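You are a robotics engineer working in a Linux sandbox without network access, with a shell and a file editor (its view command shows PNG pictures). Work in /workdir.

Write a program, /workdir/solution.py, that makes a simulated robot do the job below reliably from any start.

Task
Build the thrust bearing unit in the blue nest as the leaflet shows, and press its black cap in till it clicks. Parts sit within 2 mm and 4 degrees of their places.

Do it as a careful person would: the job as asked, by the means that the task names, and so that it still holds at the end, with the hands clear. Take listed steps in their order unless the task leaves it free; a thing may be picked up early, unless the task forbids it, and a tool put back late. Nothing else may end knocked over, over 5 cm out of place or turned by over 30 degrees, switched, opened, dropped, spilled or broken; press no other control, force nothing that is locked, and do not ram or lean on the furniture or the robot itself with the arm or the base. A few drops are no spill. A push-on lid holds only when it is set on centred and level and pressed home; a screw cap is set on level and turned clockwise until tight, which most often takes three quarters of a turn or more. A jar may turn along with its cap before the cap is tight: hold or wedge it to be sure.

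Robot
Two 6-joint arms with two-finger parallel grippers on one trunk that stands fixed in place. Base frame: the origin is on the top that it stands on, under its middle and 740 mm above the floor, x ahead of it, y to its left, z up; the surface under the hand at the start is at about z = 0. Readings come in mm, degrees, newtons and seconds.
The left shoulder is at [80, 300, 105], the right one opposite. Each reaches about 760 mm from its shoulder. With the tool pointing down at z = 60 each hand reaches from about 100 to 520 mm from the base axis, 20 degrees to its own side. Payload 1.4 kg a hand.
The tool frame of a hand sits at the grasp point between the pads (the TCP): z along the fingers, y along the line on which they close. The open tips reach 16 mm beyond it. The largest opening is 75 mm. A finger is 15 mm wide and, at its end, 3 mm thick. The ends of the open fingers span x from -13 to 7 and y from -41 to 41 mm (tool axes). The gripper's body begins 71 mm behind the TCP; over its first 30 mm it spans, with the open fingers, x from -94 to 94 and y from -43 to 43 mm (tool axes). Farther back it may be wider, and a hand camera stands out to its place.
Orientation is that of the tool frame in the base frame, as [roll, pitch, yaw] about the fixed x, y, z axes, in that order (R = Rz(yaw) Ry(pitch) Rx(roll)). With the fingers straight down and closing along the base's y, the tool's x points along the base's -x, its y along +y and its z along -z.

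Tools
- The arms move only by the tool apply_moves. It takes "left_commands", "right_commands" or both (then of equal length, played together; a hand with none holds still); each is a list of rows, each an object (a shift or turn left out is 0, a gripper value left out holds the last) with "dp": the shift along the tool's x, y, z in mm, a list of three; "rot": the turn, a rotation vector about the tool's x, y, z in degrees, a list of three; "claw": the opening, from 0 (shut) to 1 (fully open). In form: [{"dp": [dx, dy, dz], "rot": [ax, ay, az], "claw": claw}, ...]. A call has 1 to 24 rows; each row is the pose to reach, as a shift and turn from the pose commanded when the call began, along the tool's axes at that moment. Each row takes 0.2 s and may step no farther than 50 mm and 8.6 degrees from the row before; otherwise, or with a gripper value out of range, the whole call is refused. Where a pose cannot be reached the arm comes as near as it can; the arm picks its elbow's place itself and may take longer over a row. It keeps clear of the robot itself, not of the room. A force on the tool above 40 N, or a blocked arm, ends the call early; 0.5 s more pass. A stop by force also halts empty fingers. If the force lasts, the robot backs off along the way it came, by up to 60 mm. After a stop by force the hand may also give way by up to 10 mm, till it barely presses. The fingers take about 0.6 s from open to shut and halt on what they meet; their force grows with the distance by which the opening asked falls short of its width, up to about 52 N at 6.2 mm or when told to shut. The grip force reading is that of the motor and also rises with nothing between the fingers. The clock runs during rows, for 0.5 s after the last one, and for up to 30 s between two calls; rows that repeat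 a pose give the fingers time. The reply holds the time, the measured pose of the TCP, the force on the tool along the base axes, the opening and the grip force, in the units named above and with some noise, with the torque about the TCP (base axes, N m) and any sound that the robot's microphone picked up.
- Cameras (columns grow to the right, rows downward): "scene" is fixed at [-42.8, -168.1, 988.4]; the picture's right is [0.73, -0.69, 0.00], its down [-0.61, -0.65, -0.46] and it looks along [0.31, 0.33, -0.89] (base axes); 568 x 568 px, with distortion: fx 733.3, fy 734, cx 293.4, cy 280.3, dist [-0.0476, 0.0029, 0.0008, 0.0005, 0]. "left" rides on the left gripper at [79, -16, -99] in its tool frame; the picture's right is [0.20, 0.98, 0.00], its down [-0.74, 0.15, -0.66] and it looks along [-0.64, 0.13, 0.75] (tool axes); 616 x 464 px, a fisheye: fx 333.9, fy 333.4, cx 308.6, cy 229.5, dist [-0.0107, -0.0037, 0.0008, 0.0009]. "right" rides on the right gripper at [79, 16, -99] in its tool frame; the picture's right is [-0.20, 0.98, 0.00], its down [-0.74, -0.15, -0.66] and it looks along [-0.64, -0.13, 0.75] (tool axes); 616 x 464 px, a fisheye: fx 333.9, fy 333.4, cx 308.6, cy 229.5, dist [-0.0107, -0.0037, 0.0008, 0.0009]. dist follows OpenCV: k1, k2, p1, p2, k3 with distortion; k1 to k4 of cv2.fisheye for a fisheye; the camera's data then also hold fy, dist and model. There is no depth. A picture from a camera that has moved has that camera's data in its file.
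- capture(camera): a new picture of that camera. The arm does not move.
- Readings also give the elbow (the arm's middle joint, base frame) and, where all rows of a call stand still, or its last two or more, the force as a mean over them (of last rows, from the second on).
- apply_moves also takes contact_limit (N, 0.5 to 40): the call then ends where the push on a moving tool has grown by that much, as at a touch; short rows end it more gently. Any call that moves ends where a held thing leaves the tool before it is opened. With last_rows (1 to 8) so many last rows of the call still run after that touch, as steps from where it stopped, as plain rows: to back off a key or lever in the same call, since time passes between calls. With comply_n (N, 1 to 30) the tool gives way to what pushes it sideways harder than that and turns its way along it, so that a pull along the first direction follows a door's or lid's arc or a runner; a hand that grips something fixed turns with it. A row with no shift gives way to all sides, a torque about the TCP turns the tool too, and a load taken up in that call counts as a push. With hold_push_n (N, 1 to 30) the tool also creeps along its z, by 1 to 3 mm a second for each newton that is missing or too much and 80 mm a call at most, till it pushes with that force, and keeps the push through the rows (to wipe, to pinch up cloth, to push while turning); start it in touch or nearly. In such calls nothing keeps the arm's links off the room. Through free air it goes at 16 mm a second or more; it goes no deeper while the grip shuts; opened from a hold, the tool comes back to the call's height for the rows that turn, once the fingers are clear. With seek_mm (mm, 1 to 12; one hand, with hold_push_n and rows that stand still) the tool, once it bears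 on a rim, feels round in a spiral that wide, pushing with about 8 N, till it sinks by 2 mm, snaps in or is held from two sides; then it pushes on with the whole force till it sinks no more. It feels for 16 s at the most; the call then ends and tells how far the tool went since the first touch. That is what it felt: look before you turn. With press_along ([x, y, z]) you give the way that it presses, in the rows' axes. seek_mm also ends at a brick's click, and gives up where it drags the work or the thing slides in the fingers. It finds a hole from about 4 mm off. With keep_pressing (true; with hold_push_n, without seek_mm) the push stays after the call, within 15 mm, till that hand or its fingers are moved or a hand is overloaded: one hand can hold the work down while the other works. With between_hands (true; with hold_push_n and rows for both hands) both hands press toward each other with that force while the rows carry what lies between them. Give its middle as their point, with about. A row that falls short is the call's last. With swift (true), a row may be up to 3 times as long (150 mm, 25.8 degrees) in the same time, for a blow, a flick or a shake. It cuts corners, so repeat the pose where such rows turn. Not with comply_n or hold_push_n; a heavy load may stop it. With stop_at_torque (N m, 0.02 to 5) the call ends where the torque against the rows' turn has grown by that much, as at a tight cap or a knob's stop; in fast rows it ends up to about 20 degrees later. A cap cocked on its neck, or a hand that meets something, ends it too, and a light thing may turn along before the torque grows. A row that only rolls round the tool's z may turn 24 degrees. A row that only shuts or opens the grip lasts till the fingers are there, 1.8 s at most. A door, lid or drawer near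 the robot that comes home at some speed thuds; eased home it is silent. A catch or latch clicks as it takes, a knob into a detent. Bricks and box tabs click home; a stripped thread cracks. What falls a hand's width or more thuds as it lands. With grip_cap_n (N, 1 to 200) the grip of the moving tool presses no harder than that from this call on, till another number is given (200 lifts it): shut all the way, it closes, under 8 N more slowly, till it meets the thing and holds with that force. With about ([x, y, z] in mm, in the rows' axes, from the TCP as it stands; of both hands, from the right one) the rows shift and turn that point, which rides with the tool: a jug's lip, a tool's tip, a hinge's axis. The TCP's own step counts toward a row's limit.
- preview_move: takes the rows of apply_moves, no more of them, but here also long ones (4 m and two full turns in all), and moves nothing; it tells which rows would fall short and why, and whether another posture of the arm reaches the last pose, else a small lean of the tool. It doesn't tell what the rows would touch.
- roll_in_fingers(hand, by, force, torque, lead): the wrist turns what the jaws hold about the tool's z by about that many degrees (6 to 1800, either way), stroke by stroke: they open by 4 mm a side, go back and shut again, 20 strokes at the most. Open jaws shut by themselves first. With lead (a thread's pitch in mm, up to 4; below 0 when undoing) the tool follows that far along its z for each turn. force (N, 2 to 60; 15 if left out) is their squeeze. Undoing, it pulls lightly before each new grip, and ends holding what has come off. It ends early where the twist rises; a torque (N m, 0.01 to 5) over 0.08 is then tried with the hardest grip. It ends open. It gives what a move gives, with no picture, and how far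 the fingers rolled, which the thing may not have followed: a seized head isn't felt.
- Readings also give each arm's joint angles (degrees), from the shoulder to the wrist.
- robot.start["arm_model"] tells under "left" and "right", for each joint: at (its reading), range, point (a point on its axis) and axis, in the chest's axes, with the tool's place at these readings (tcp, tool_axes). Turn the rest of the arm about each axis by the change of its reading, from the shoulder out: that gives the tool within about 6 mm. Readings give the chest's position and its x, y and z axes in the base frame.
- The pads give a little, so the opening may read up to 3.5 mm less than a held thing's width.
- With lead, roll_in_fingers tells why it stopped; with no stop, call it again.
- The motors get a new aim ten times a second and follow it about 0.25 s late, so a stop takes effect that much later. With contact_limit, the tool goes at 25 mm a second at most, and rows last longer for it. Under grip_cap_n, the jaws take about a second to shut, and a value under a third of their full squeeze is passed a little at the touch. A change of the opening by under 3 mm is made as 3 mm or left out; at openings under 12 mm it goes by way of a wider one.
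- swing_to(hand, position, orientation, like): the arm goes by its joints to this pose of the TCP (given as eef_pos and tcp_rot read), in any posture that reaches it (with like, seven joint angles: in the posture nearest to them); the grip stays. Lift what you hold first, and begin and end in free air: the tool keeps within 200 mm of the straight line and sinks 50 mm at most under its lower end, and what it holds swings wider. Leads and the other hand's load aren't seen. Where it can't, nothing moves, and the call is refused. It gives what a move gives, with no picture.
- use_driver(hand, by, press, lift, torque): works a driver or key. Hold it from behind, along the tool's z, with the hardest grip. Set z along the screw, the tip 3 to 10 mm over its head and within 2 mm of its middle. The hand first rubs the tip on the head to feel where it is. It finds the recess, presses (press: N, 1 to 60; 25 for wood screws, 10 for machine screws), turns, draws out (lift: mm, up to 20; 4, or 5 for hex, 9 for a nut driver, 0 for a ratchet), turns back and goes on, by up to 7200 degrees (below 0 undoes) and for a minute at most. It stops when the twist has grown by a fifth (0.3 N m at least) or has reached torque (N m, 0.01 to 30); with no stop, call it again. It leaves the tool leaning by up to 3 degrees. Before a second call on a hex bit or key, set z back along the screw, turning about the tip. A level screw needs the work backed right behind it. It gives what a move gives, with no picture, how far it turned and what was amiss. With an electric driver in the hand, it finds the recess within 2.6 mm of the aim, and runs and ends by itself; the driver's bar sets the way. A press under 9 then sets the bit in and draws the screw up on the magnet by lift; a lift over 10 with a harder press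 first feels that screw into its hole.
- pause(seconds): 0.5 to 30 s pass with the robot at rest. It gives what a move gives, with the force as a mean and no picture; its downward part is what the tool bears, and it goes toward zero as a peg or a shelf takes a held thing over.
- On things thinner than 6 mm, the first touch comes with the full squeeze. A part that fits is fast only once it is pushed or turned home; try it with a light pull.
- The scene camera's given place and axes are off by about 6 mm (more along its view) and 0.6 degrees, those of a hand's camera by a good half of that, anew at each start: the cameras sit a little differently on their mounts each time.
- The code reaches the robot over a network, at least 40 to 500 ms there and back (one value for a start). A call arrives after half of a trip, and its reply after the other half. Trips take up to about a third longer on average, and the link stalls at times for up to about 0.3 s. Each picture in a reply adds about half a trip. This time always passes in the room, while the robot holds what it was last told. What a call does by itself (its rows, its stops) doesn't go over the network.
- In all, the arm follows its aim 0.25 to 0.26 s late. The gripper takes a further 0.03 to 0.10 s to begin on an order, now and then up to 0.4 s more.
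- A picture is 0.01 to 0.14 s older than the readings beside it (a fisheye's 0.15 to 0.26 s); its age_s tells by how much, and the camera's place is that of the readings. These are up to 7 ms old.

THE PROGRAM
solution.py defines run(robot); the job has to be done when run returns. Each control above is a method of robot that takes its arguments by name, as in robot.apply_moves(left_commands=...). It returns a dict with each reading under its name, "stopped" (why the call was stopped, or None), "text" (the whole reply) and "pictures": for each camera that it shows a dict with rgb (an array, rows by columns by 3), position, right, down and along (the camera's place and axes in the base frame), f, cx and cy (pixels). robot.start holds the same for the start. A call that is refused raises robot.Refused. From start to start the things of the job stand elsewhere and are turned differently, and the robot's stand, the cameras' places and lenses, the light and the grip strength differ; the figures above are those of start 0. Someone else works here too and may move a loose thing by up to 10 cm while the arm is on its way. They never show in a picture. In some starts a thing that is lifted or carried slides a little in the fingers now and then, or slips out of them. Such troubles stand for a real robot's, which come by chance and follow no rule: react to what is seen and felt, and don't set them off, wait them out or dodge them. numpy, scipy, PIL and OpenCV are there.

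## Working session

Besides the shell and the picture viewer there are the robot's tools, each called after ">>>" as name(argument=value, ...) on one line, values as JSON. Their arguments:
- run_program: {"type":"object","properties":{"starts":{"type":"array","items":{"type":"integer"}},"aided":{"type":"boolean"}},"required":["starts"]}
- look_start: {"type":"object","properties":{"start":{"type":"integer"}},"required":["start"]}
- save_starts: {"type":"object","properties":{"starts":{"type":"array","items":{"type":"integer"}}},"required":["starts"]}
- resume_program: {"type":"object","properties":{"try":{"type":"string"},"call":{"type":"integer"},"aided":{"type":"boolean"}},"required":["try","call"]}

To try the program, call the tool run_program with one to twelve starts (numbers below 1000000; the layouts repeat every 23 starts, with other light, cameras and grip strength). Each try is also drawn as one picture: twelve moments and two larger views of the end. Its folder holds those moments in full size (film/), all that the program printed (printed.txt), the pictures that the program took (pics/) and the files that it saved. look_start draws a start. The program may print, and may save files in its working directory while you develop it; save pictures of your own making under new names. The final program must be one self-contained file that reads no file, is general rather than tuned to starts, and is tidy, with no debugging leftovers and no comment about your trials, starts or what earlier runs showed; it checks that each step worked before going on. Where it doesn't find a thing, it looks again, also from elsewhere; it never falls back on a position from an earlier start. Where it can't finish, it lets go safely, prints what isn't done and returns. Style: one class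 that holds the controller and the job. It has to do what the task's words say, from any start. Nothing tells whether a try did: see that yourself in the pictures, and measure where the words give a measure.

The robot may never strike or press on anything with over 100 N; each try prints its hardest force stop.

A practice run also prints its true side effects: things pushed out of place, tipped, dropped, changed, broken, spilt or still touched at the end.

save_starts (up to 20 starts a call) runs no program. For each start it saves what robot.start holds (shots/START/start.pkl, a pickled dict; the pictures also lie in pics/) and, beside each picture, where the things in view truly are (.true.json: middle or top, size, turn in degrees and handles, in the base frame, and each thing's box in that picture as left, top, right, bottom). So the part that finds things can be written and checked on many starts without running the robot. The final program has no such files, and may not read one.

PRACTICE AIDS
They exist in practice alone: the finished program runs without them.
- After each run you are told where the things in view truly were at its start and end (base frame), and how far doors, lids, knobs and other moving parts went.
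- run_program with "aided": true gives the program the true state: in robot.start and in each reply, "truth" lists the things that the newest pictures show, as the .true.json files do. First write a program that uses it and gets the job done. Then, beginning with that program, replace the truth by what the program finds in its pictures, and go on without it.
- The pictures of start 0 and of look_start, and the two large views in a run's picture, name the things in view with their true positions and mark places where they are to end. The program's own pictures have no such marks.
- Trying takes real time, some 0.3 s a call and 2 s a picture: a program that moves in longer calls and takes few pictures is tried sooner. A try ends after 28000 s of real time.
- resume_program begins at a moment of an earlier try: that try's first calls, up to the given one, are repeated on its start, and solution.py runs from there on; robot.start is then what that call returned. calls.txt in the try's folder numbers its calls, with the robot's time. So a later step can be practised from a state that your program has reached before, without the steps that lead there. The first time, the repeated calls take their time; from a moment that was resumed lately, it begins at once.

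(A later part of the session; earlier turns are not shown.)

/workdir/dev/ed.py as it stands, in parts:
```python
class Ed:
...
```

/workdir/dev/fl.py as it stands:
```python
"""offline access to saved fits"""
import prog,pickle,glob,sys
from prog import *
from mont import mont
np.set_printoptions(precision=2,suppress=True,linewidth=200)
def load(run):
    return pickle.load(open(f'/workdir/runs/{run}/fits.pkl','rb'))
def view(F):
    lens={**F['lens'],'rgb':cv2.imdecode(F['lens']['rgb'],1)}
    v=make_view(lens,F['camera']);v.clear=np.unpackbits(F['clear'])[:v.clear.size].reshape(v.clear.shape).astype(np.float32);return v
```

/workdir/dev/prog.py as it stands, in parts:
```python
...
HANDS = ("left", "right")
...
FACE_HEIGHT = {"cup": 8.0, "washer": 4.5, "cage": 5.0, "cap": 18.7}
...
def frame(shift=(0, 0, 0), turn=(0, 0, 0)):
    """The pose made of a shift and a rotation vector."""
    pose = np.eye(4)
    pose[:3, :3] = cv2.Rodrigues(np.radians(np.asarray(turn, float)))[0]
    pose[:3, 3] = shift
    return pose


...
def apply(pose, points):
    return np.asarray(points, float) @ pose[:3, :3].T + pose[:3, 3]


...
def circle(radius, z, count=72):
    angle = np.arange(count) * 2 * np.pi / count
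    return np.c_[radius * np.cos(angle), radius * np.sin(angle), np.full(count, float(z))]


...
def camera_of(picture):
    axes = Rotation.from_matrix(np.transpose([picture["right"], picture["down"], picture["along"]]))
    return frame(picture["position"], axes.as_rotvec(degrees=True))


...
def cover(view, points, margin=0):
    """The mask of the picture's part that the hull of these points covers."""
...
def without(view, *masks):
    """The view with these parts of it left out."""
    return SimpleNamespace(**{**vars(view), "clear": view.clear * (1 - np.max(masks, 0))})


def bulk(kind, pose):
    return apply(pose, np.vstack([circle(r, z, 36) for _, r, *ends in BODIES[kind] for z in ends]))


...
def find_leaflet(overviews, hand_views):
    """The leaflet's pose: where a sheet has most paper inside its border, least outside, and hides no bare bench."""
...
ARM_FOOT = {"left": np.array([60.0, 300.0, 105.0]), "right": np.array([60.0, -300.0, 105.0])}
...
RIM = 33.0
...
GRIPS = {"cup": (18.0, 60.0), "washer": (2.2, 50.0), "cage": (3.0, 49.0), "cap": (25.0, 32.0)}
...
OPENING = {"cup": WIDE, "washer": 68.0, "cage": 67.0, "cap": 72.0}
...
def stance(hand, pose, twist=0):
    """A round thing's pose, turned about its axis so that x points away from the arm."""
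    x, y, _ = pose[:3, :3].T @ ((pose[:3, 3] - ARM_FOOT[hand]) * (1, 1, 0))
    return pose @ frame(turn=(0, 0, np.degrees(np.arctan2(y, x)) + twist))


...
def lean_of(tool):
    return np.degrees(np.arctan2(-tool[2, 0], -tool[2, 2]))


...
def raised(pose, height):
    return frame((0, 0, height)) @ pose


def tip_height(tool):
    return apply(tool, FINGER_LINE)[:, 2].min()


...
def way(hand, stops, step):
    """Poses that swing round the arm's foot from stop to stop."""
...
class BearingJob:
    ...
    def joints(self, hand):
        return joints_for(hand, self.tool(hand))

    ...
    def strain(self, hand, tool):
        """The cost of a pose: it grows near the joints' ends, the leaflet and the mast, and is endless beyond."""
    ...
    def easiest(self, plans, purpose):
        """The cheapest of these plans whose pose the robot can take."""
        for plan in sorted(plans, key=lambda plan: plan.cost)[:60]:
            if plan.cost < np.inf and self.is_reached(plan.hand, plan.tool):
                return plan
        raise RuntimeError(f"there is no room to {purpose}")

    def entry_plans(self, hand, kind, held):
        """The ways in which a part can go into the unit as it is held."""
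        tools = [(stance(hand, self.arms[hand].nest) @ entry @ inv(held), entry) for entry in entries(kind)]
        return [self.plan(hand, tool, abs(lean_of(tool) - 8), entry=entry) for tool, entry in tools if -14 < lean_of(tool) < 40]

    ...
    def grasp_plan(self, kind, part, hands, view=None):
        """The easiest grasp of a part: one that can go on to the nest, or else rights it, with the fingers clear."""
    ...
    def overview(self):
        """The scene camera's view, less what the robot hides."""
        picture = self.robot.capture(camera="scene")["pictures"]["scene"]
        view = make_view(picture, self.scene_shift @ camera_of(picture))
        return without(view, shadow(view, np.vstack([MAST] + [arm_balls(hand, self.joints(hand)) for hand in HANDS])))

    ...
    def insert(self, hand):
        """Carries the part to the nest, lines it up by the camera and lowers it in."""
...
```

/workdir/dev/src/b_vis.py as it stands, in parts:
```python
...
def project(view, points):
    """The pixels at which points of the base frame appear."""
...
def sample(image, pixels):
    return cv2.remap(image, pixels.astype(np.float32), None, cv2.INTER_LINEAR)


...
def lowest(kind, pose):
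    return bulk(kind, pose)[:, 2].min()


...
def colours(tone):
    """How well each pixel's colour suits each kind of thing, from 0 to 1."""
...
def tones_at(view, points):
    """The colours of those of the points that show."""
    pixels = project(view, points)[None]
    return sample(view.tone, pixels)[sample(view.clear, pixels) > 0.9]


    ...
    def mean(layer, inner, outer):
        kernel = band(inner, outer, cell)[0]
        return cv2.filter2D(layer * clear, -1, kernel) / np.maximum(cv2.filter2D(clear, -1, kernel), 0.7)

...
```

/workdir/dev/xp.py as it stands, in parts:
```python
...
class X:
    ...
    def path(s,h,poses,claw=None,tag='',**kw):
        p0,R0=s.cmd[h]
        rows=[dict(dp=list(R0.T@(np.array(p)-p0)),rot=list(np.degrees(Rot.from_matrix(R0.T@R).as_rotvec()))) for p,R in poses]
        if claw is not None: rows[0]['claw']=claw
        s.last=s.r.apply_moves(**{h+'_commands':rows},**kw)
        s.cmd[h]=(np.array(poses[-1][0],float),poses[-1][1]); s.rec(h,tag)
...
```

```bash
cd /workdir/dev; sed -n 420,720p src/d_job.py
```

```text
    def measure_nest(self, hand, view):
        """Measures the nest, or the cup in it once that is there; gives the axis to build on."""
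        arm, to_cup = self.arms[hand], frame((0, 0, SEATS[0]))
        is_empty = self.is_holding(hand) and not self.done
        for least in (0.25, 0.35):
            plate = view if is_empty else without(view, cover(view, bulk("cup", arm.nest @ to_cup), 8))
            arm.nest = self.measure(plate, "nest", [arm.nest], (3, 3, 3, 1.3, 1.3, 1), 12, least)
        if not self.done:
            return stance(hand, arm.nest)
        return stance(hand, fit(view, "cup", arm.nest @ to_cup, (0.3, 0.3, 0.1, 0.05, 0.05, 0.01), 5)[0] @ inv(to_cup))

    def hover(self, hand, nest):
        """Brings an empty hand above the nest, and looks."""
        self.park(but=hand)
        plans = [self.plan(hand, stance(hand, nest) @ grasp("cap", lean), abs(lean - 4)) for lean in range(-8, 33, 4)]
        self.travel(hand, above(self.easiest(plans, "get at the nest").tool))
        return self.look(hand)

    def shows(self, view, axis, layer):
        """Whether that part of the order lies on top in the unit, in its seat."""
        kind, seat = ORDER[layer], axis @ frame((0, 0, SEATS[layer]))
        mouth = without(view, 1 - cover(view, apply(axis, circle(25, RIM + 4 * (kind == "cap"))), -3))
        pose, support = fit(mouth if kind in RINGS else view, kind, seat, (0.4, 0.4, 1, 1, 1, 0.01), 8)
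        error = inv(seat) @ pose
        return (support > 0.45 and norm(error[:2, 3]) < 2 and abs(error[2, 3] + 0.6) < 2 and tilt_of(error) < 4
                and looks_like(view if kind == "cup" else mouth, kind, pose))

    # The steps

    def learn_nest(self, hand, place):
        """Measures the nest for the first time with a hand; each arm reads its place a little differently."""
        view = self.hover(hand, frame(place))
        guesses = [frame(found, (0, 0, yaw)) for _, found in spot(view, "nest", 0, place, (30, 30))[:1]
                   for yaw in range(0, 180, 15)]
        if self.done and guesses:
            view = without(view, cover(view, bulk("cup", raised(guesses[0], SEATS[0])), 12))
        self.arms[hand].nest = self.measure(view, "nest", guesses, (8, 8, 10, 3, 3, 8), 20, 0.45)
        self.arms[hand].knows_nest = True

    def find_nest(self):
        """Finds the nest, measures it with the nearer hand and lines the scene camera up with that."""
        place = self.search("nest")
        self.vain_places.append(place)
        self.near_hand = min(HANDS, key=lambda hand: reach_of(hand, frame(place)))
        self.learn_nest(self.near_hand, place)
        middle = self.arms[self.near_hand].nest[:3, 3] * (1, 1, 0)
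        for arm in self.arms.values():
            arm.nest = arm.nest if arm.knows_nest else frame(middle)
        for _, seen in spot(self.bench, "nest", 0, middle, (30, 30))[:1]:
            self.scene_shift = frame((middle - seen).clip(-40, 40))
        self.leaflet, self.vain_places = self.scene_shift @ self.leaflet, []
        return True

    def pick(self, kind):
        """Finds a part, grips it and lifts it."""
        place = self.hints.pop() if self.hints else self.search(kind)
        self.vain_places.append(place)
        plan = self.grasp_plan(kind, frame((*place[:2], PEG_SHOULDER * (kind in RINGS))), HANDS)
        hand = plan.hand
        if plan.goes_on and not self.arms[hand].knows_nest:
            self.learn_nest(hand, self.arms[hand].nest[:3, 3])
        self.park(but=hand)
        self.travel(hand, above(plan.tool))
        view = self.look(hand)
        part = self.locate(hand, view, kind, place)
        if part is None:
            self.vain_grasps.append(plan.tool)
            raise RuntimeError(f"no {kind} lies where one seemed to be")
        self.vain_places.pop()
        off_nest = norm((part - self.arms[hand].nest)[:2, 3])
        on_peg = kind in RINGS and -6 < part[2, 3] - PEG_SHOULDER < 9 and off_nest > 80
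        plan = self.grasp_plan(kind, part, [hand], None if on_peg else without(view, cover(view, bulk(kind, part), 3)))
        self.vain_grasps.append(plan.tool)
        hold, width = grasp(kind, plan.lean), grip_of(kind, plan.lean)[1]
        if width == GRIPS["cap"][1] or kind in RINGS:
            floor = FACE_HEIGHT[kind] + 3.5 if kind == "cap" else -1 if on_peg else 0
            hold = raised(hold, max(floor - tip_height(hold), 0))
        if kind in RINGS and off_nest < 15:
            hold = over_rim(stance(hand, part, plan.twist), hold, self.measure_nest(hand, view))
        self.arms[hand].opening = OPENING[kind]

        def aim():
            return stance(hand, part, plan.twist) @ hold

        self.travel(hand, raised(aim(), max(55 - tip_height(aim()), 35)))
        for height, doubt in ((22, 5), (0, 3)):
            part = self.measure(self.look(hand), kind, [part], (doubt, doubt, doubt, 1, 1, 0.01), 5 * doubt)
            self.glide(hand, raised(aim(), height + 1.5), 8)
        for _ in range(3):
            part = self.measure(self.look(hand), kind, [part], (1.5, 1.5, 1.5, 1, 1, 0.01), 10)
            if abs(self.miss(hand, aim())[2]) < (0.7 if kind in RINGS else 1.5) and norm(self.miss(hand, aim())) < 2:
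                break
            self.settle(hand, aim(), 1.0, 0.6)
        self.load, self.last_hand = SimpleNamespace(kind=kind, held=inv(hold)), hand
        self.jaws(hand, 0)
        if abs(self.width(hand) + 1.5 - width) > 4:
            self.rise(hand)
            raise RuntimeError(f"the fingers missed the {kind}")
        self.vain_places, self.vain_grasps = [], []
        self.first_views = [without(view, cover(view, bulk(kind, part), 8)) for view in self.first_views]
        self.glide(hand, raised(self.tool(hand), 10), 3)
        self.glide(hand, raised(aim(), max(CARRY + 3 - lowest(kind, part), 22)), 15)
        self.look_at_load(hand)
        return hand

    def look_at_load(self, hand):
        """Measures how the part sits in the fingers; gives the view of all else."""
        view, tool, load = self.look(hand), self.tool(hand), self.load
        try:
            part = self.measure(view, load.kind, [tool @ load.held], (2, 0.3, 2, 1, 4, 0.01), 14, 0.55)
        except RuntimeError:
            guesses = [tool @ frame(PAD + slide, (0, turn, 0)) @ frame(-PAD) @ load.held
                       for turn in range(-30, 31, 15) for slide in [(0, 0, 0), (5, 0, 0), (-5, 0, 0), (0, 0, 5)]]
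            part = self.measure(view, load.kind, guesses, (2, 0.3, 2, 1, 4, 0.01), 14, 0.35)
        load.held = inv(tool) @ part
        return without(view, cover(view, bulk(load.kind, part), 3))

    def insert(self, hand):
        """Carries the part to the nest, lines it up by the camera and lowers it in."""
        load = self.load
        if not self.arms[hand].knows_nest:
            raise RuntimeError(f"the {hand} hand can't get at the nest")
        gap = 8 if load.kind in RINGS else 5
        entry = None
        for step in range(10):
            if entry is None or abs(lean_of(aim) - lean_of(plan.tool)) > 7:
                plan = self.easiest(self.entry_plans(hand, load.kind, load.held), f"put the {load.kind} in as it is held")
                entry = plan.entry
                self.travel(hand, raised(plan.tool, CARRY - MOUTH[load.kind]))
            axis = self.measure_nest(hand, self.look_at_load(hand))
            joints = joints_for(hand, axis @ entry @ inv(load.held))
            aim = links(hand, joints - (0, np.degrees(gap / reach_of(hand, axis)), 0, 0, 0, 0))[-1]
            miss = self.miss(hand, aim)
            if norm(miss) > 7 or tilt_of(inv(aim) @ self.tool(hand)) > 4:
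                self.glide(hand, aim, 5)
            elif norm(miss[:2]) > 0.6 + 0.08 * step or abs(miss[2]) > 2.5:
                self.settle(hand, aim, 0.45, 1.8)
            else:
                break
        self.sink(hand, gap + 3 + (0 if load.kind in RINGS else MOUTH[load.kind] - SEATS[self.done]))
        self.rise(hand)

    def set_down(self, hand):
        """Sets the part down on bare bench, as nearly upright as it will stay, where it can be gripped afresh."""
        kind, hold, taker, plans = self.load.kind, inv(self.load.held), self.near_hand, []
        lean = lean_of(hold)
        for rest in RESTS[kind]:
            tilt = lean - np.clip(lean - np.sign(lean) * rest, -30, 46)
            if abs(tilt) < rest + 25:
                break
        hold = lying(kind, (0, tilt, 0)) @ hold
        for place in lattice(range(140, 561, 35), range(-420, 421, 35), [0]).reshape(-1, 3):
            part = frame(place)
            onward = min(self.strain(taker, stance(taker, part) @ grasp(kind, 4)), 100)
            onward += 0.15 * abs(reach_of(taker, part) - 310)
            for twist in (0, -75, 75) if lean_of(hold) < -8 else (0,):
                tool = stance(hand, part, twist) @ hold
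                cost = onward + 600 * self.clutter(tool, place) + 0.05 * norm(self.miss(hand, tool))
                plans.append(self.plan(hand, tool, cost))
        tool = self.easiest(plans, f"set the {kind} down").tool
        lift = CARRY - lowest(kind, self.tool(hand) @ self.load.held)
        if lift > 8:
            self.glide(hand, raised(self.tool(hand), lift), 8)
        self.travel(hand, raised(tool, CARRY))
        self.glide(hand, raised(tool, 8), 8)
        self.sink(hand, 16)
        self.hints.append(apply(tool, PAD) * (1, 1, 0))
        self.rise(hand)

    def free_hands(self):
        """Leaves both hands empty, open and above the things."""
        for hand in HANDS:
            if self.is_holding(hand):
                self.set_down(hand)
            elif self.arms[hand].opening == 0:
                self.hints.append(apply(self.tool(hand), PAD) * (1, 1, 0))
            self.rise(hand)

    def coax(self, hand, axis, twist):
        """Closes the fingertips just above the cup's rim, which pushes in a ring that has caught on it."""
        poses = {lean: grasp("washer", lean) for lean in range(-8, 33, 4)}
        goal = self.easiest([self.plan(hand, stance(hand, axis, twist) @ raised(pose, RIM + 1.2 - tip_height(pose)), abs(lean))
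                             for lean, pose in poses.items()], "centre the ring").tool
        self.travel(hand, raised(goal, 25))
        self.glide(hand, goal, 8)
        self.settle(hand, goal, 1.0, 0.6)
        self.jaws(hand, 48)
        self.jaws(hand, WIDE)
        self.rise(hand)

    def is_in(self, hand):
        """Looks whether the part that is due lies in its seat; helps a ring in that has caught on the rim."""
        kind = ORDER[self.done]
        for twist in (0, 60, -60, None):
            view = self.hover(hand, self.arms[hand].nest)
            axis = self.measure_nest(hand, view)
            if self.shows(view, axis, self.done):
                return True
            stray = self.locate(hand, view, kind, axis[:3, 3])
            offset = np.inf if stray is None else norm((inv(axis) @ stray)[:2, 3])
            if 7 * (kind in RINGS) < offset < 55:
                self.hints.append(stray[:3, 3])
                return False
            if kind not in RINGS or self.shows(view, axis, self.done - 1):
                return False
            if twist is not None:
                self.coax(hand, axis, twist)
        raise RuntimeError(f"the {kind} lies askew in the cup")

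    def add_part(self):
        """Checks on the last try at the part that is due, and makes another if that left it out."""
        if self.last_hand:
            seated = self.is_in(self.last_hand if self.arms[self.last_hand].knows_nest else self.near_hand)
            self.last_hand = None
            if seated:
                self.done, self.hints = self.done + 1, []
                return True
        self.insert(self.pick(ORDER[self.done]))
        return False

    def press_cap(self):
        """Presses on the cap's knob with the shut fingertips, harder each time, till it clicks."""
        hand = self.near_hand
        axis = self.measure_nest(hand, self.hover(hand, self.arms[hand].nest))
        if not self.clicked:
            goal = self.easiest([self.plan(hand, axis @ frame((2, 0, 60), (0, 180 - lean, 0)) @ frame((-6, 0, -16)), abs(lean - 8))
                                 for lean in range(0, 33, 4)], "press the cap").tool
            self.jaws(hand, 0)
            self.glide(hand, goal, 8)
            self.settle(hand, goal, 1, 2)
            self.sink(hand, 11)
            for force in range(15, 46, 5):
                self.push(hand, force)
                if self.clicked:
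                    break
            self.rise(hand)
        if not self.clicked:
            self.done, self.last_hand = len(ORDER) - 1, hand
            self.persist(self.add_part, 8)
            raise RuntimeError("the cap has not clicked")
        view = self.hover(hand, self.arms[hand].nest)
        if not self.shows(view, self.measure_nest(hand, view), len(ORDER) - 1):
            raise RuntimeError("the cap does not sit straight")
        return True

    def survey(self):
        """Draws the hands back and finds the leaflet."""
        self.first_views = self.first_views or [self.overview(), *map(self.look, HANDS)]
        for hand in HANDS:
            self.relax(hand)
        self.park()
        self.leaflet = find_leaflet([self.first_views[0], self.overview()], [*self.first_views[1:], *map(self.look, HANDS)])
        return True

    def withdraw(self):
        self.park()
        return True

    def persist(self, step, tries):
        """Repeats a step, each time with free hands, till it reports that it is done."""
        reason = "it would not go in"
        for _ in range(tries):
            try:
                self.free_hands()
                if step():
                    return
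            except (RuntimeError, self.robot.Refused) as trouble:
                reason = trouble
        raise RuntimeError(reason)

    def build(self):
        try:
            self.persist(self.survey, 3)
            self.persist(self.find_nest, 4)
            for _ in ORDER:
                self.persist(self.add_part, 16)
            self.persist(self.press_cap, 3)
            print("The unit is built, and its cap has clicked in.")
        except RuntimeError as trouble:
            left = [f"putting in the {kind}" for kind in ORDER[self.done:]] + ["pressing the cap home"]
            print(f"Not done: {', '.join(left)} ({trouble}).")
        try:
            self.persist(self.withdraw, 3)
        except RuntimeError as trouble:
            print(f"Not done: drawing the hands back ({trouble}).")


def run(robot):
    BearingJob(robot).build()
```

```bash
cd /workdir/dev; cat src/a_geo.py src/c_arm.py; cat w5.py; cat mk.sh stub.py; cat r1.py
```

```text
"""Builds the thrust bearing unit in the blue nest: cup, washer, roller cage, washer, cap.

Lengths are in mm, angles in degrees, poses are 4 x 4 matrices.
"""
from contextlib import suppress
from itertools import product
from types import SimpleNamespace

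import cv2
import numpy as np
from numpy.linalg import inv, norm
from scipy.spatial.transform import Rotation

HANDS = ("left", "right")
ORDER = ("cup", "washer", "cage", "washer", "cap")

# Things, from the middle of their foot: round edges as (radius, z), and the
# bodies that hide them as (inner radius, outer radius, lowest z, highest z).
EDGES = {
    "nest": [(31.0, 13.0), (30.6, 6.0)],
    "cup": [(30.0, 26.3), (25.4, 26.4), (25.4, 8.0), (30.0, 0.6)],
    "washer": [(24.9, 4.1), (15.3, 4.1), (24.9, 0.4)],
    "cage": [(24.5, 5.0), (15.2, 5.0), (24.5, 1.2)],
    "cap": [(28.5, 18.3), (28.5, 15.4), (16.0, 18.7), (16.0, 30.3), (13.7, 33.0), (14.5, 0.8), (24.3, 11.5)],
}
BODIES = {
    "nest": [(30.6, 48.0, 0, 13.0)],
    "cup": [(25.4, 30.0, 0, 27.0), (-1, 30.0, 0, 8.0)],
    "washer": [(15.2, 25.0, 0, 4.5)],
    "cage": [(15.1, 24.5, 1.0, 5.0)],
    "cap": [(-1, 28.5, 15.0, 18.7), (-1, 16.0, 17.0, 30.3), (-1, 14.0, 0, 33.0), (-1, 24.3, 11.5, 15.0)],
}
FACE_HEIGHT = {"cup": 8.0, "washer": 4.5, "cage": 5.0, "cap": 18.7}
# The tilts at which a fallen part may lie, each with the lead that its outline needs over that of a level one.
TILTS = {"cup": {20: 0.08, 90: 0.15, 170: 0.2}, "cap": {20: 0.08, 47: 0.08, 138: 0, 170: 0},
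         "washer": {20: 0.08, 45: 0.15}, "cage": {20: 0.08, 45: 0.15}}
NEST_HALF, NEST_TOP, NEST_SCREW = (62.0, 48.0), 13.0, (51.6, 37.5, 0)
PEG_SHOULDER = 22.0
SHEET_HALF, SHEET_LENGTH, SHEET_LEAN = 210.0, 300.0, 61.5

# One finger in the tool's axes, y from its pad: its outline as the camera sees it, and its bulk.
FINGER_LINE = np.array([(-19.4, 0.18, 0), (-10.6, 0, 9), (-4.4, 0.05, 16), (6, 0.16, 16),
                        (6, 2.9, 16), (5.8, 5.0, 5), (5.8, 6.75, -5)])
FINGER_BULK = np.vstack([FINGER_LINE, [(-70, 0, -55), (-70, 25, -55), (6, 0, -60), (6, 24, -45)]])


def frame(shift=(0, 0, 0), turn=(0, 0, 0)):
    """The pose made of a shift and a rotation vector."""
    pose = np.eye(4)
    pose[:3, :3] = cv2.Rodrigues(np.radians(np.asarray(turn, float)))[0]
    pose[:3, 3] = shift
    return pose


def turn_of(pose):
    return Rotation.from_matrix(pose[:3, :3]).as_rotvec(degrees=True)


def apply(pose, points):
    return np.asarray(points, float) @ pose[:3, :3].T + pose[:3, 3]


def ramp(value, zero, one):
    return np.clip((value - zero) / (one - zero), 0, 1)


def circle(radius, z, count=72):
    angle = np.arange(count) * 2 * np.pi / count
    return np.c_[radius * np.cos(angle), radius * np.sin(angle), np.full(count, float(z))]


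def lattice(*axes):
    return np.stack(np.meshgrid(*axes, indexing="ij"), -1).astype(float)


ARM_FOOT = {"left": np.array([60.0, 300.0, 105.0]), "right": np.array([60.0, -300.0, 105.0])}
SHOULDER_OUT, UPPER_ARM, FOREARM, WRIST_LINK, ELBOW_BEND = 20.0, 264.0, 252.2, 74.0, 13.76
WRIST_TO_TCP = np.array([44.0, 0, 166.3])
JOINT_RANGE = np.array([(-140, 140), (-88, 118), (22, 175), (-88, 88), (-88, 88), (-118, 118)])


def links(hand, joints):
    """The poses of shoulder, elbow, wrist, hand and tool."""
    swing, shoulder, elbow, pitch, side, roll = joints
    chain = [frame(ARM_FOOT[hand], (0, 0, swing)) @ frame((SHOULDER_OUT, 0, 0), (0, shoulder, 0))]
    chain.append(chain[-1] @ frame((0, 0, UPPER_ARM), (0, elbow - ELBOW_BEND, 0)))
    chain.append(chain[-1] @ frame((0, 0, FOREARM), (0, pitch + ELBOW_BEND, 0)))
    chain.append(chain[-1] @ frame((0, 0, WRIST_LINK), (side, 0, 0)) @ frame(turn=(0, 0, roll)))
    return chain + [chain[-1] @ frame(WRIST_TO_TCP)]


def joints_for(hand, tool):
    """The joint angles of a tool pose; out of reach, the elbow comes out straight."""
    x, y, z = apply(tool, -WRIST_TO_TCP) - ARM_FOOT[hand]
    swing = np.arctan2(y, x)
    axes = frame(turn=(0, 0, -np.degrees(swing)))[:3, :3] @ tool[:3, :3]
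    pitch, side, roll = Rotation.from_matrix(axes).as_euler("YXZ")
    pitch %= 2 * np.pi
    out, up = np.hypot(x, y) - SHOULDER_OUT - WRIST_LINK * np.sin(pitch), z - WRIST_LINK * np.cos(pitch)
    bend = np.arccos(np.clip((out ** 2 + up ** 2 - UPPER_ARM ** 2 - FOREARM ** 2) / (2 * UPPER_ARM * FOREARM), -1, 1))
    shoulder = np.arctan2(out, up) - np.arctan2(FOREARM * np.sin(bend), UPPER_ARM + FOREARM * np.cos(bend))
    joints = np.degrees([swing, shoulder, bend, pitch - shoulder - bend, side, roll])
    return joints + (0, 0, ELBOW_BEND, -ELBOW_BEND, 0, 0)


def string(a, b, radius, count):
    return np.c_[np.linspace(a, b, count), np.full(count, radius)]


MAST = np.vstack([[(0, 0, 0, 55), (0, 0, 45, 40)], string((0, 0, 90), (-135, 0, 460), 30, 14),
                  string((-138, 0, 480), (-145, 0, 600), 24, 6), string((-138, -28, 638), (-138, 28, 638), 44, 3)])
HAND_BALLS = np.array([(-5, 25, -5, 20), (-5, -25, -5, 20), (-20, 30, -40, 32), (-20, -30, -40, 32),
                       (-25, 25, -80, 36), (-25, -25, -80, 36), (-65, 25, -75, 36), (-65, -25, -75, 36),
                       (-44, 0, -125, 42), (-44, 0, -170, 42), (-88, 0, -170, 38), (25, 0, -110, 30), (75, 0, -112, 36)])


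def arm_balls(hand, joints):
    """Balls (x, y, z, radius) that fill an arm."""
    shoulder, elbow, wrist, _, tool = links(hand, joints)
    knee = apply(elbow, (-45, 0, 65))
    return np.vstack([string(ARM_FOOT[hand] - (0, 0, 85), shoulder[:3, 3], 48, 3),
                      string(shoulder[:3, 3], elbow[:3, 3], 42, 8), string(elbow[:3, 3], knee, 48, 3),
                      string(knee, wrist[:3, 3], 40, 7), np.c_[apply(tool, HAND_BALLS[:, :3]), HAND_BALLS[:, 3]]])


def pose_of(reading, hand):
    turn = Rotation.from_euler("xyz", reading[hand + "_tcp_rot"], degrees=True)
    return frame(reading[hand + "_eef_pos"], turn.as_rotvec(degrees=True))


def hand_view(picture, tool, mount, opening):
    """A hand camera's view, less what the gripper hides."""
    view = make_view(picture, tool @ mount)
    finger = FINGER_BULK + (0, opening / 2, 0)
    palm = lattice([-85, 6], [-62, 0, 62], [-60, -120]).reshape(-1, 3)
    return without(view, *[cover(view, apply(tool, part), 3) for part in (finger, finger * (1, -1, 1), palm)])


from fl import *
import re,collections
R=[f.split('/')[-1] for a in sys.argv[1:] for f in sorted(glob.glob(f'../runs/{a}*'))]
O=collections.defaultdict(list)
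def beat(view,pose):
    pixels=project(view,apply(pose,[circle(20,5,120)]));warm,shows=sample(view.tone,pixels)[0,:,1],sample(view.clear,pixels)[0]>.9
    wave=(warm-warm[shows].mean())*shows;S=abs(np.fft.rfft(wave))[10:21]
    return S.max()/(norm(wave)*np.sqrt(shows.sum()/2)+1e-6),10+S.argmax(),2*S.max()/shows.sum()
for r in R:
    L=open(f'../runs/{r}/log.txt').read()
    for F in load(r):
        if F['what'] in('shows','locate') and F['kind'] in RINGS and F['s']>.4:
            v=view(F);line=re.search(rf'{F["what"].upper()}#{F["n"]} .*',L)[0];was=' True ' in line or ' ok ' in line
            if F['what']=='shows': v = without(v, 1 - cover(v, apply(F['axis'], circle(25, RIM)), -3))
            O[F['what'],F['kind'],was].append((*beat(v,F['pose']),r[1:].replace('_start',':'),F['n']))
for k,X in sorted(O.items()):
    X.sort();f=lambda X:' '.join('(%.2f k%d a%.2f %s#%d)'%o for o in X);print(k,len(X),'med %.2f'%X[len(X)//2][0],'\n  lo',f(X[:(14 if k[0]=='locate' else 5) if k[1:]==('cage',True) else 0]),'\n  hi',f(X[-4:]))
cd /workdir/dev; cat src/*.py > prog.py
import sys; sys.path.insert(0,'/workdir/dev')
from dbg import run
"""replays locate and shows on saved runs"""
from fl import *
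import re
from multiprocessing import Pool
cv2.setNumThreads(1)
def job(r):
    out=[];L=open(f'../runs/{r}/log.txt').read();J=BearingJob.__new__(BearingJob)
    for F in load(r):
        if F['what']=='locate':
            J.arms={'h':SimpleNamespace(nest=F['nest'])};pl=np.array(F['place']);pl[2]*=pl[2]<30
            p=J.locate('h',view(F),F['kind'],pl);was=' ok ' in re.search(rf'LOCATE#{F["n"]} .*',L)[0]
            if (p is not None)!=was or was and (norm((p-F['pose'])[:3,3])>3 or tilt_of(inv(p)@F["pose"])>4): out.append((r[1:].replace("_start",":"),F["n"],F["kind"],was and (F["pose"][:3,3].round(),int(tilt_of(F["pose"]))),None if p is None else (p[:3,3].round(),int(tilt_of(p)))))
        if F['what']=='shows':
            was=' True ' in re.search(rf'SHOWS#{F["n"]} .*',L)[0];v=view(F)
            now=[bool(J.shows(v,F['axis'],l)) for l in range(5)]
            if now[F['layer']]!=was or was and sum(now)>1: out.append((r,F['n'],F['layer'],'shows',was,now))
    return out
if __name__=='__main__':
    R=[f.split('/')[-1] for a in sys.argv[1:] for f in sorted(glob.glob(f'../runs/{a}*'))]
    for o in Pool(2).map(job,R,1):
        for x in o: print(*x)
```

```bash
cd /workdir/dev; cp -r src src_v4; cat ed.py; python3 - <<'E'
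from ed import Ed
e=Ed('src/b_vis.py')
e('''def looks_like(view, kind, pose):''','''def has_rollers(view, pose):
    """Whether a ring's colour changes at even steps all round, as the cage's does from roller to roller."""
    pixels = project(view, apply(pose, [circle(20, FACE_HEIGHT["cage"], 120)]))
    warm, shows = sample(view.tone, pixels)[0, :, 1], sample(view.clear, pixels)[0] > 0.9
    wave = (warm - warm[shows].mean()) * shows
    return abs(np.fft.rfft(wave))[10:21].max() > 0.55 * norm(wave) * np.sqrt(shows.sum() / 2)


def looks_like(view, kind, pose):''')
e=Ed('src/d_job.py')
e('''                and looks_like(view if kind == "cup" else mouth, kind, pose))''','''                and looks_like(view if kind == "cup" else mouth, kind, pose)
                and (kind != "cage" or has_rollers(mouth, pose)))''')
e('''                if view:
                    tones = tones_at(view, apply(tool, tips) * (1, 1, 0) + (0, 0, lowest(kind, part) + 5))
                    cost += 120 * (1 - colours(tones)["bench"]).sum() / len(tips) + 50 * self.clash(hand, kind, tool)
''','''                if view:
                    clash = self.clash(hand, kind, tool)
                    if kind == "cap" and clash > 3:
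                        continue
                    tones = tones_at(view, apply(tool, tips) * (1, 1, 0) + (0, 0, lowest(kind, part) + 5))
                    cost += 120 * (1 - colours(tones)["bench"]).sum() / len(tips) + 50 * clash
''')
E
sh mk.sh; diff -r src src_v4; cat dbg.py | head -120; cat stub_drop.py
```

```text
class Ed:
    def __init__(s,f): s.f='/workdir/dev/'+f;s.s=open(s.f).read()
    def __call__(s,a,b):
        assert s.s.count(a)==1,(s.s.count(a),a)
        s.s=s.s.replace(a,b);open(s.f,'w').write(s.s)
    def between(s,a,b,new):
        i=s.s.index(a);j=s.s.index(b,i+1);s.s=s.s[:i]+new+s.s[j:];open(s.f,'w').write(s.s)
diff -r src/b_vis.py src_v4/b_vis.py
97,104d96
< def has_rollers(view, pose):
<     """Whether a ring's colour changes at even steps all round, as the cage's does from roller to roller."""
<     pixels = project(view, apply(pose, [circle(20, FACE_HEIGHT["cage"], 120)]))
<     warm, shows = sample(view.tone, pixels)[0, :, 1], sample(view.clear, pixels)[0] > 0.9
<     wave = (warm - warm[shows].mean()) * shows
<     return abs(np.fft.rfft(wave))[10:21].max() > 0.55 * norm(wave) * np.sqrt(shows.sum() / 2)
< 
< 
diff -r src/d_job.py src_v4/d_job.py
337,339d336
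<                     clash = self.clash(hand, kind, tool)
<                     if kind == "cap" and clash > 3:
<                         continue
341c338
<                     cost += 120 * (1 - colours(tones)["bench"]).sum() / len(tips) + 50 * clash
---
>                     cost += 120 * (1 - colours(tones)["bench"]).sum() / len(tips) + 50 * self.clash(hand, kind, tool)
449,450c446
<                 and looks_like(view if kind == "cup" else mouth, kind, pose)
<                 and (kind != "cage" or has_rollers(mouth, pose)))
---
>                 and looks_like(view if kind == "cup" else mouth, kind, pose))
"""dev hooks: logs calls and fits, saves overlays"""
import prog,pickle,os,time,sys,traceback
from prog import *
np.set_printoptions(precision=1,suppress=True,linewidth=200)
FITS=[];N=[0];LOG=[];PICS={}
def log(*a): LOG.append(' '.join(str(x) for x in a))
def say(*a): log(*a);print(*a)
def overlay(view,kind,pose,size=420,label=''):
    P,_=prog.outline(kind,(inv(pose)@view.camera)[:3,3]);uv=project(view,apply(pose,P))
    ok=sample(view.clear,uv[None])[0]>.99
    c=(uv.min(0)+uv.max(0))/2;r=max((uv.max(0)-uv.min(0)).max()/2+14,30);k=size/2/r
    im=cv2.warpAffine(view.lens['rgb'][...,::-1].astype(np.uint8),np.array([[k,0,size/2-k*c[0]],[0,k,size/2-k*c[1]]]),(size,size),flags=cv2.INTER_CUBIC)
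    im=(255*(im/255.)**.7).astype(np.uint8)
    for q,o in zip(uv,ok):
        if o: cv2.circle(im,tuple((((q-c)*k+size/2)*8).astype(int)),6,(0,0,255),-1,cv2.LINE_AA,3)
    cv2.putText(im,label,(3,16),0,.55,(0,255,255),2)
    return im
def keep(view,**k):
    N[0]+=1;i=id(view.lens['rgb'])
    if i not in PICS: PICS[i]=(view.lens['rgb'],{**view.lens,'rgb':cv2.imencode('.png',view.lens['rgb'].astype(np.uint8))[1]})
    FITS.append(dict(n=N[0],lens=PICS[i][1],camera=view.camera,clear=np.packbits(view.clear>.5),**k));return N[0]
_fit=prog.fit;LAST=[]
def fit(view,kind,guess,spread,*a,**k):
    pose,s=_fit(view,kind,guess,spread,*a,**k);LAST.append((s,pose,guess));return pose,s
prog.fit=fit
def tone(view,kind,pose):
    if kind not in FACE_HEIGHT: return ''
    t=tones_at(view,apply(pose,circle(20.5,FACE_HEIGHT[kind])))
    return 'tone '+' '.join('%.2f'%x for x in np.median(t,0)) if len(t) else 'tone none'
class Spy:
    def __init__(s,r): s.r=r;s.n=0;s.truth={};s.first={};s.take(r.start)
    def take(s,o):
        for t in o.get('truth') or []: s.truth[t['name']]=t;s.first.setdefault(t['name'],t)
    def __getattr__(s,k):
        f=getattr(s.r,k)
        if k in('start','Refused'): return f
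        def g(**kw):
            s.n+=1
            try: o=f(**kw)
            except Exception as e: say('   !refused',s.n,k,str(e)[:200]);raise
            s.take(o)
            ex=[l for l in o.get('text','').split('\n') if not l.startswith(('left_','right_','chest','time_s','left joints allow','right joints allow','stops so far'))] if k not in('capture','preview_move') else []
            if o.get('stopped') or ex: log('   !call',s.n,k,o.get('stopped'),[e[:300] for e in ex])
            if k=='preview_move' and 'fall short' in o['text']: log('   preview',s.n,o['text'][:260].replace('\n',' | '))
            return o
        return g
def traced(cls):
    class T(cls):
        def glide(s,hand,goal,step,by=()):
            st=max(s.strain(hand,p) for p in way(hand,[s.tool(hand),*by,goal],30));r=super().glide(hand,goal,step,by)
            log(f'  c{s.robot.n} glide',hand,goal[:3,3],'by',[int(reach_of(hand,b)) for b in by],'strain %.0f'%st,'miss',s.tool(hand)[:3,3]-goal[:3,3],'dq',s.joints(hand)-joints_for(hand,goal))
        def settle(s,hand,goal,*a,**k):
            n=s.robot.n;r=super().settle(hand,goal,*a,**k)
            log(f'  c{s.robot.n} settle {s.robot.n-n} calls miss',apply(s.tool(hand),PAD)-apply(goal,PAD),'rot',turn_of(inv(goal)@s.tool(hand)))
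        def jaws(s,hand,*a,**k):
            t=s.tool(hand);r=super().jaws(hand,*a,**k)
            log(f'  c{s.robot.n} jaws',a,s.reading[hand+'_grip_width'],s.reading[hand+'_grip_force'],'moved',(inv(t)@s.tool(hand))[:3,3])
        def sink(s,hand,d):
            def rel(t):
                if s.is_holding(hand) and s.axis is not None:
                    e=inv(s.axis)@s.tool(hand)@s.load.held;log(f'REL c{s.robot.n}',s.load.kind,t,e[:3,3]-(0,0,MOUTH[s.load.kind]),turn_of(e),s.reading[hand+'_ft_force'])
            rel('before');super().sink(hand,d);rel('down')
        def push(s,hand,f):
            super().push(hand,f);log(f'PUSH c{s.robot.n}',f,s.clicked,apply(inv(s.axis)@s.tool(hand),(6,0,16)))
        def measure_nest(s,hand,view):
            s.axis=super().measure_nest(hand,view);return s.axis
        axis=None
        def persist(s,step,*a,**k):
            def st():
                try: return step()
                except Exception as e: say(f'TROUBLE c{s.robot.n} done={s.done}',str(e)[:150]);raise
            return super().persist(st,*a,**k)
        def free_hands(s):
            try: super().free_hands()
            except Exception as e: say(f'TROUBLE(free) c{s.robot.n}',str(e)[:150]);raise
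        def set_down(s,hand):
            say(f'SETDOWN c{s.robot.n}',hand,s.load.kind);super().set_down(hand)
        def coax(s,*a):
            say(f'COAX c{s.robot.n}');super().coax(*a)
        def search(s,kind):
            p=super().search(kind);log(f'SEARCH c{s.robot.n}',kind,p);return p
        def sightings(s,view,kind):
            r=super().sightings(view,kind);log('    seen#',keep(view,what='seen',kind=kind,leaflet=s.leaflet),kind,view.lens['model'],[(round(float(a),2),*map(int,p)) for a,p in sorted(r,key=lambda x:-x[0])[:5]]);return r
        def easiest(s,plans,purpose):
            n=s.robot.n;p=super().easiest(plans,purpose)
            log(f'PLAN c{s.robot.n}',purpose,p.hand,p.tool[:3,3],'lean %.0f'%lean_of(p.tool),getattr(p,'lean',''),'twist',getattr(p,'twist',''),'cost %.0f strain %.0f'%(p.cost,s.strain(p.hand,p.tool)),'previews',s.robot.n-n);return p
        def look_at_load(s,hand):
            h=s.load.held;v=super().look_at_load(hand);e=inv(h)@s.load.held;log('  HELD',s.load.kind,e[:3,3],turn_of(e),'tip %.1f'%tip_height(inv(s.load.held)));return v
        def measure(s,view,kind,guesses,spread,reach,*a):
            LAST.clear()
            try: return super().measure(view,kind,guesses,spread,reach,*a)
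            finally:
                if LAST:
                    sup,pose,guess=max(LAST,key=lambda x:x[0]);d=inv(guess)@pose
                    log(f'    fit#{keep(view,what="fit",kind=kind,guess=guess,spread=spread,a=(reach,),pose=pose,s=sup)} c{s.robot.n} {kind} sup {sup:.2f} at',pose[:3,3],'tilt',np.degrees(pose[:2,2]),'d',d[:3,3],turn_of(d))
        def locate(s,hand,view,kind,place):
            LAST.clear();p=super().locate(hand,view,kind,place)
            sup,pose,_=([x for x in LAST if x[1] is p] or [max(LAST,key=lambda x:x[0],default=(0,frame(place),0))])[0]
            log(f'LOCATE#{keep(view,what="locate",kind=kind,place=place,pose=pose,s=sup,nest=s.arms[hand].nest)} c{s.robot.n}',kind,'NONE' if p is None else 'ok',f'sup {sup:.2f} at',pose[:3,3],'tilt',np.degrees(pose[:2,2]),tone(view,kind,pose),'place',place);return p
        def shows(s,view,axis,layer):
            LAST.clear();r=super().shows(view,axis,layer);sup,pose,guess=LAST[-1];d=inv(guess)@pose
            log(f'SHOWS#{keep(view,what="shows",kind=ORDER[layer],axis=axis,layer=layer,pose=pose,s=sup)} c{s.robot.n}',layer,ORDER[layer],r,f'sup {sup:.2f}',d[:3,3],'tilt %.1f'%tilt_of(d),tone(view,ORDER[layer],pose));return r
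        def send(s,hand,*a,**k):
            super().send(hand,*a,**k)
            if norm(s.reading[hand+'_ft_force'])>11: log(f'  c{s.robot.n} FORCE',s.reading[hand+'_ft_force'],s.reading[hand+'_eef_pos'],s.reading[hand+'_tcp_rot'])
        def leaf(s,t):
            th=s.robot.truth.get('leaflet')
            if th:
                e=inv(frame(th['centre'][:2]+[0],(0,0,th['yaw']+90))@frame((-95,0,0)))@s.leaflet;log('LEAF',t,e[:2,3],'%.1f'%turn_of(e)[2],'shift',s.scene_shift[:2,3])
        def survey(s):
            r=super().survey();s.leaf('raw');return r
        def find_nest(s):
            r=super().find_nest();s.leaf('shifted');return r
    return T
def dropper(seed):
    def wrap(cls):
        class D(cls):
            rng=np.random.default_rng(seed);drops={}
            def insert(s,hand):
                if s.arms[hand].knows_nest and not s.drops.get(s.done) and s.rng.random()<.8:
import sys; sys.path.insert(0,'/workdir/dev')
from dbg import run_drops as run
```

```bash
cd /workdir/dev; time python3 r1.py 029 030 2>&1 | tail -30
```

```text
030_start300 96 2 shows True [False, False, False, False, False]
030_start304 89 2 shows True [True, False, True, False, False]
030_start304 105 2 shows True [True, False, True, False, False]
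real	2m54.437s
user	5m25.196s
sys	0m0.721s
```

```bash
cd /workdir/dev; awk 'length>120{print FILENAME":"FNR": "length}' src/*.py; python3 -m pyflakes prog.py 2>&1 | head; python3 - <<'E'
import ast,re
s=open('prog.py').read();t=ast.parse(s)
names=[]
for n in ast.walk(t):
    if isinstance(n,ast.FunctionDef): names.append(n.name)
for n in t.body:
    if isinstance(n,ast.Assign):
        for x in ast.walk(n.targets[0]):
            if isinstance(x,ast.Name): names.append(x.id)
for n in names:
    if len(re.findall(r'\b'+n+r'\b',s))<2: print('unused',n)
E
grep -n '#' prog.py
```

```text
src/b_vis.py:151: 121
src/c_arm.py:39: 121
src/d_job.py:277: 123
src/d_job.py:305: 128
src/d_job.py:310: 121
src/d_job.py:551: 122
src/d_job.py:606: 127
src/d_job.py:650: 131
src/d_job.py:676: 124
python3.13: No module named pyflakes
unused run
unused __init__
17:# Things, from the middle of their foot: round edges as (radius, z), and the
18:# bodies that hide them as (inner radius, outer radius, lowest z, highest z).
34:# The tilts at which a fallen part may lie, each with the lead that its outline needs over that of a level one.
41:# One finger in the tool's axes, y from its pad: its outline as the camera sees it, and its bulk.
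265:        side = NEST_TOP * np.cross(eye - foot, way)[:, 2] / eye[2]  # how wide the plate's side looks
448:JOINT_LAG = np.array([0.5, 1.3, 1.0, 1.2, 1.1, 0.8])  # how far friction holds each joint behind its command
450:ARM_STIFFNESS = 1400.0  # N mm a degree, of shoulder and elbow
451:PAD = np.array([2.5, 0, 13.5])  # the point between the fingertips that grips, in the tool's axes
453:SEATS = (6.0, 14.0, 18.5, 24.5, 18.5)  # height of each part's foot in the unit
455:MOUTH = {"cup": 13.0, "washer": 33.0, "cage": 32.0, "cap": 29.0}  # height of a part's foot as it enters
456:# Where a part is gripped, as (height, width): from above, and round its girth when it lies overturned.
459:RESTS = {"cup": (0, 90, 180), "washer": (0,), "cage": (0,), "cap": (0, 47, 138, 180)}  # tilts at which a part stays
462:HOVER, CARRY = 72.0, 50.0  # heights of the fingertips on the way, and of a carried part
565:    # Moving
697:    # Planning
794:    # Looking
898:    # The steps
```

View /workdir/start0/pics/000_scene.png

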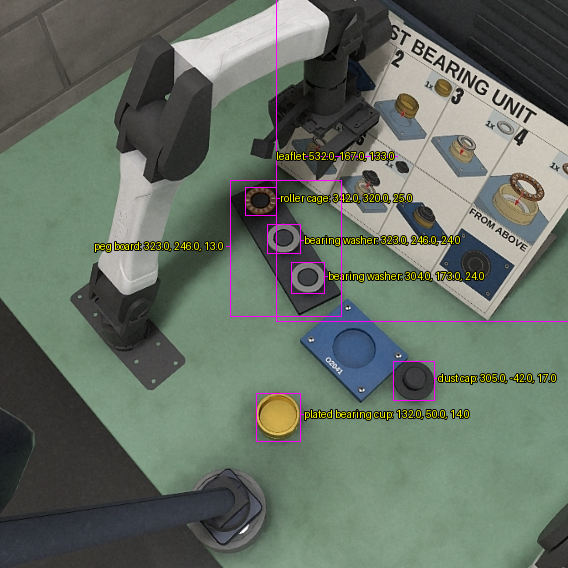

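```bash
cd /workdir/dev; python3 - <<'E'
from ed import Ed
e=Ed('src/b_vis.py')
e('''        return cv2.filter2D(along, -1, kernel * np.cos(2 * angle)) + cv2.filter2D(across, -1, kernel * np.sin(2 * angle))''',
'''        return (cv2.filter2D(along, -1, kernel * np.cos(2 * angle))
                + cv2.filter2D(across, -1, kernel * np.sin(2 * angle)))''')
e=Ed('src/c_arm.py')
e('''(-88, 0, -170, 38), (25, 0, -110, 30), (75, 0, -112, 36)])''','''(-88, 0, -170, 38), (25, 0, -110, 30),
                       (75, 0, -112, 36)])''')
e=Ed('src/d_job.py')
e('''            given_mount=inv(self.tool(hand)) @ camera_of(robot.start["pictures"][hand]), mount=None, finger_pictures=[],
            home=frame(ARM_FOOT[hand], (0, 0, self.joints(hand)[0])) @ frame((170, 0, 20), (0, 178, 0)),
            nest=None, knows_nest=False) for hand in HANDS}''','''            given_mount=inv(self.tool(hand)) @ camera_of(robot.start["pictures"][hand]), mount=None,
            home=frame(ARM_FOOT[hand], (0, 0, self.joints(hand)[0])) @ frame((170, 0, 20), (0, 178, 0)),
            finger_pictures=[], nest=None, knows_nest=False) for hand in HANDS}''')
e('''        costs = [sum(6 + self.strain(hand, pose) for pose in way(hand, [start, *stops, goal], 30)[1:]) for stops in routes]''',
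'''        costs = [sum(6 + self.strain(hand, pose) for pose in way(hand, [start, *stops, goal], 30)[1:])
                 for stops in routes]''')
e('''        return [self.plan(hand, tool, abs(lean_of(tool) - 8), entry=entry) for tool, entry in tools if -14 < lean_of(tool) < 40]''',
'''        return [self.plan(hand, tool, abs(lean_of(tool) - 8), entry=entry)
                for tool, entry in tools if -14 < lean_of(tool) < 40]''')
e('''                   for x in np.linspace(-5 - back, 6, 4) for y in (GRIPS[kind][1] / 2, OPENING[kind] / 2 + 3 + back / 5)]''',
'''                   for x in np.linspace(-5 - back, 6, 4)
                   for y in (GRIPS[kind][1] / 2, OPENING[kind] / 2 + 3 + back / 5)]''')
e('''        plan = self.grasp_plan(kind, part, [hand], None if on_peg else without(view, cover(view, bulk(kind, part), 3)))
''','''        around = None if on_peg else without(view, cover(view, bulk(kind, part), 3))
        plan = self.grasp_plan(kind, part, [hand], around)
''')
e('''                plan = self.easiest(self.entry_plans(hand, load.kind, load.held), f"put the {load.kind} in as it is held")
''','''                plans = self.entry_plans(hand, load.kind, load.held)
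                plan = self.easiest(plans, f"put the {load.kind} in as it is held")
''')
e('''        goal = self.easiest([self.plan(hand, stance(hand, axis, twist) @ raised(pose, RIM + 1.2 - tip_height(pose)), abs(lean))
                             for lean, pose in poses.items()], "centre the ring").tool
''','''        plans = [self.plan(hand, stance(hand, axis, twist) @ raised(pose, RIM + 1.2 - tip_height(pose)), abs(lean))
                 for lean, pose in poses.items()]
        goal = self.easiest(plans, "centre the ring").tool
''')
e('''            goal = self.easiest([self.plan(hand, axis @ frame((2, 0, 60), (0, 180 - lean, 0)) @ frame((-6, 0, -16)), abs(lean - 8))
                                 for lean in range(0, 33, 4)], "press the cap").tool
''','''            over_knob, tips = axis @ frame((2, 0, 60)), frame((6, 0, 16))
            plans = [self.plan(hand, over_knob @ frame(turn=(0, 180 - lean, 0)) @ inv(tips), abs(lean - 8))
                     for lean in range(0, 33, 4)]
            goal = self.easiest(plans, "press the cap").tool
''')
e('''        self.leaflet = find_leaflet([self.first_views[0], self.overview()], [*self.first_views[1:], *map(self.look, HANDS)])
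''','''        overviews = [self.first_views[0], self.overview()]
        self.leaflet = find_leaflet(overviews, [*self.first_views[1:], *map(self.look, HANDS)])
''')
e('''        entry = None
        for step in range(10):
            if entry is None or abs(lean_of(aim) - lean_of(plan.tool)) > 7:''','''        plan = aim = None
        for step in range(10):
            if plan is None or abs(lean_of(aim) - lean_of(plan.tool)) > 7:''')
e('''                entry = plan.entry
''','')
e('''axis @ entry @ inv(load.held))''','''axis @ plan.entry @ inv(load.held))''')
E
sh mk.sh; awk 'length>120{print FILENAME":"FNR": "length}' src/*.py; cp prog.py ../solution.py; python3 -c "
import sys; sys.path.insert(0,'/workdir'); import solution"; wc -l ../solution.py
```

```text
1169 ../solution.py
```

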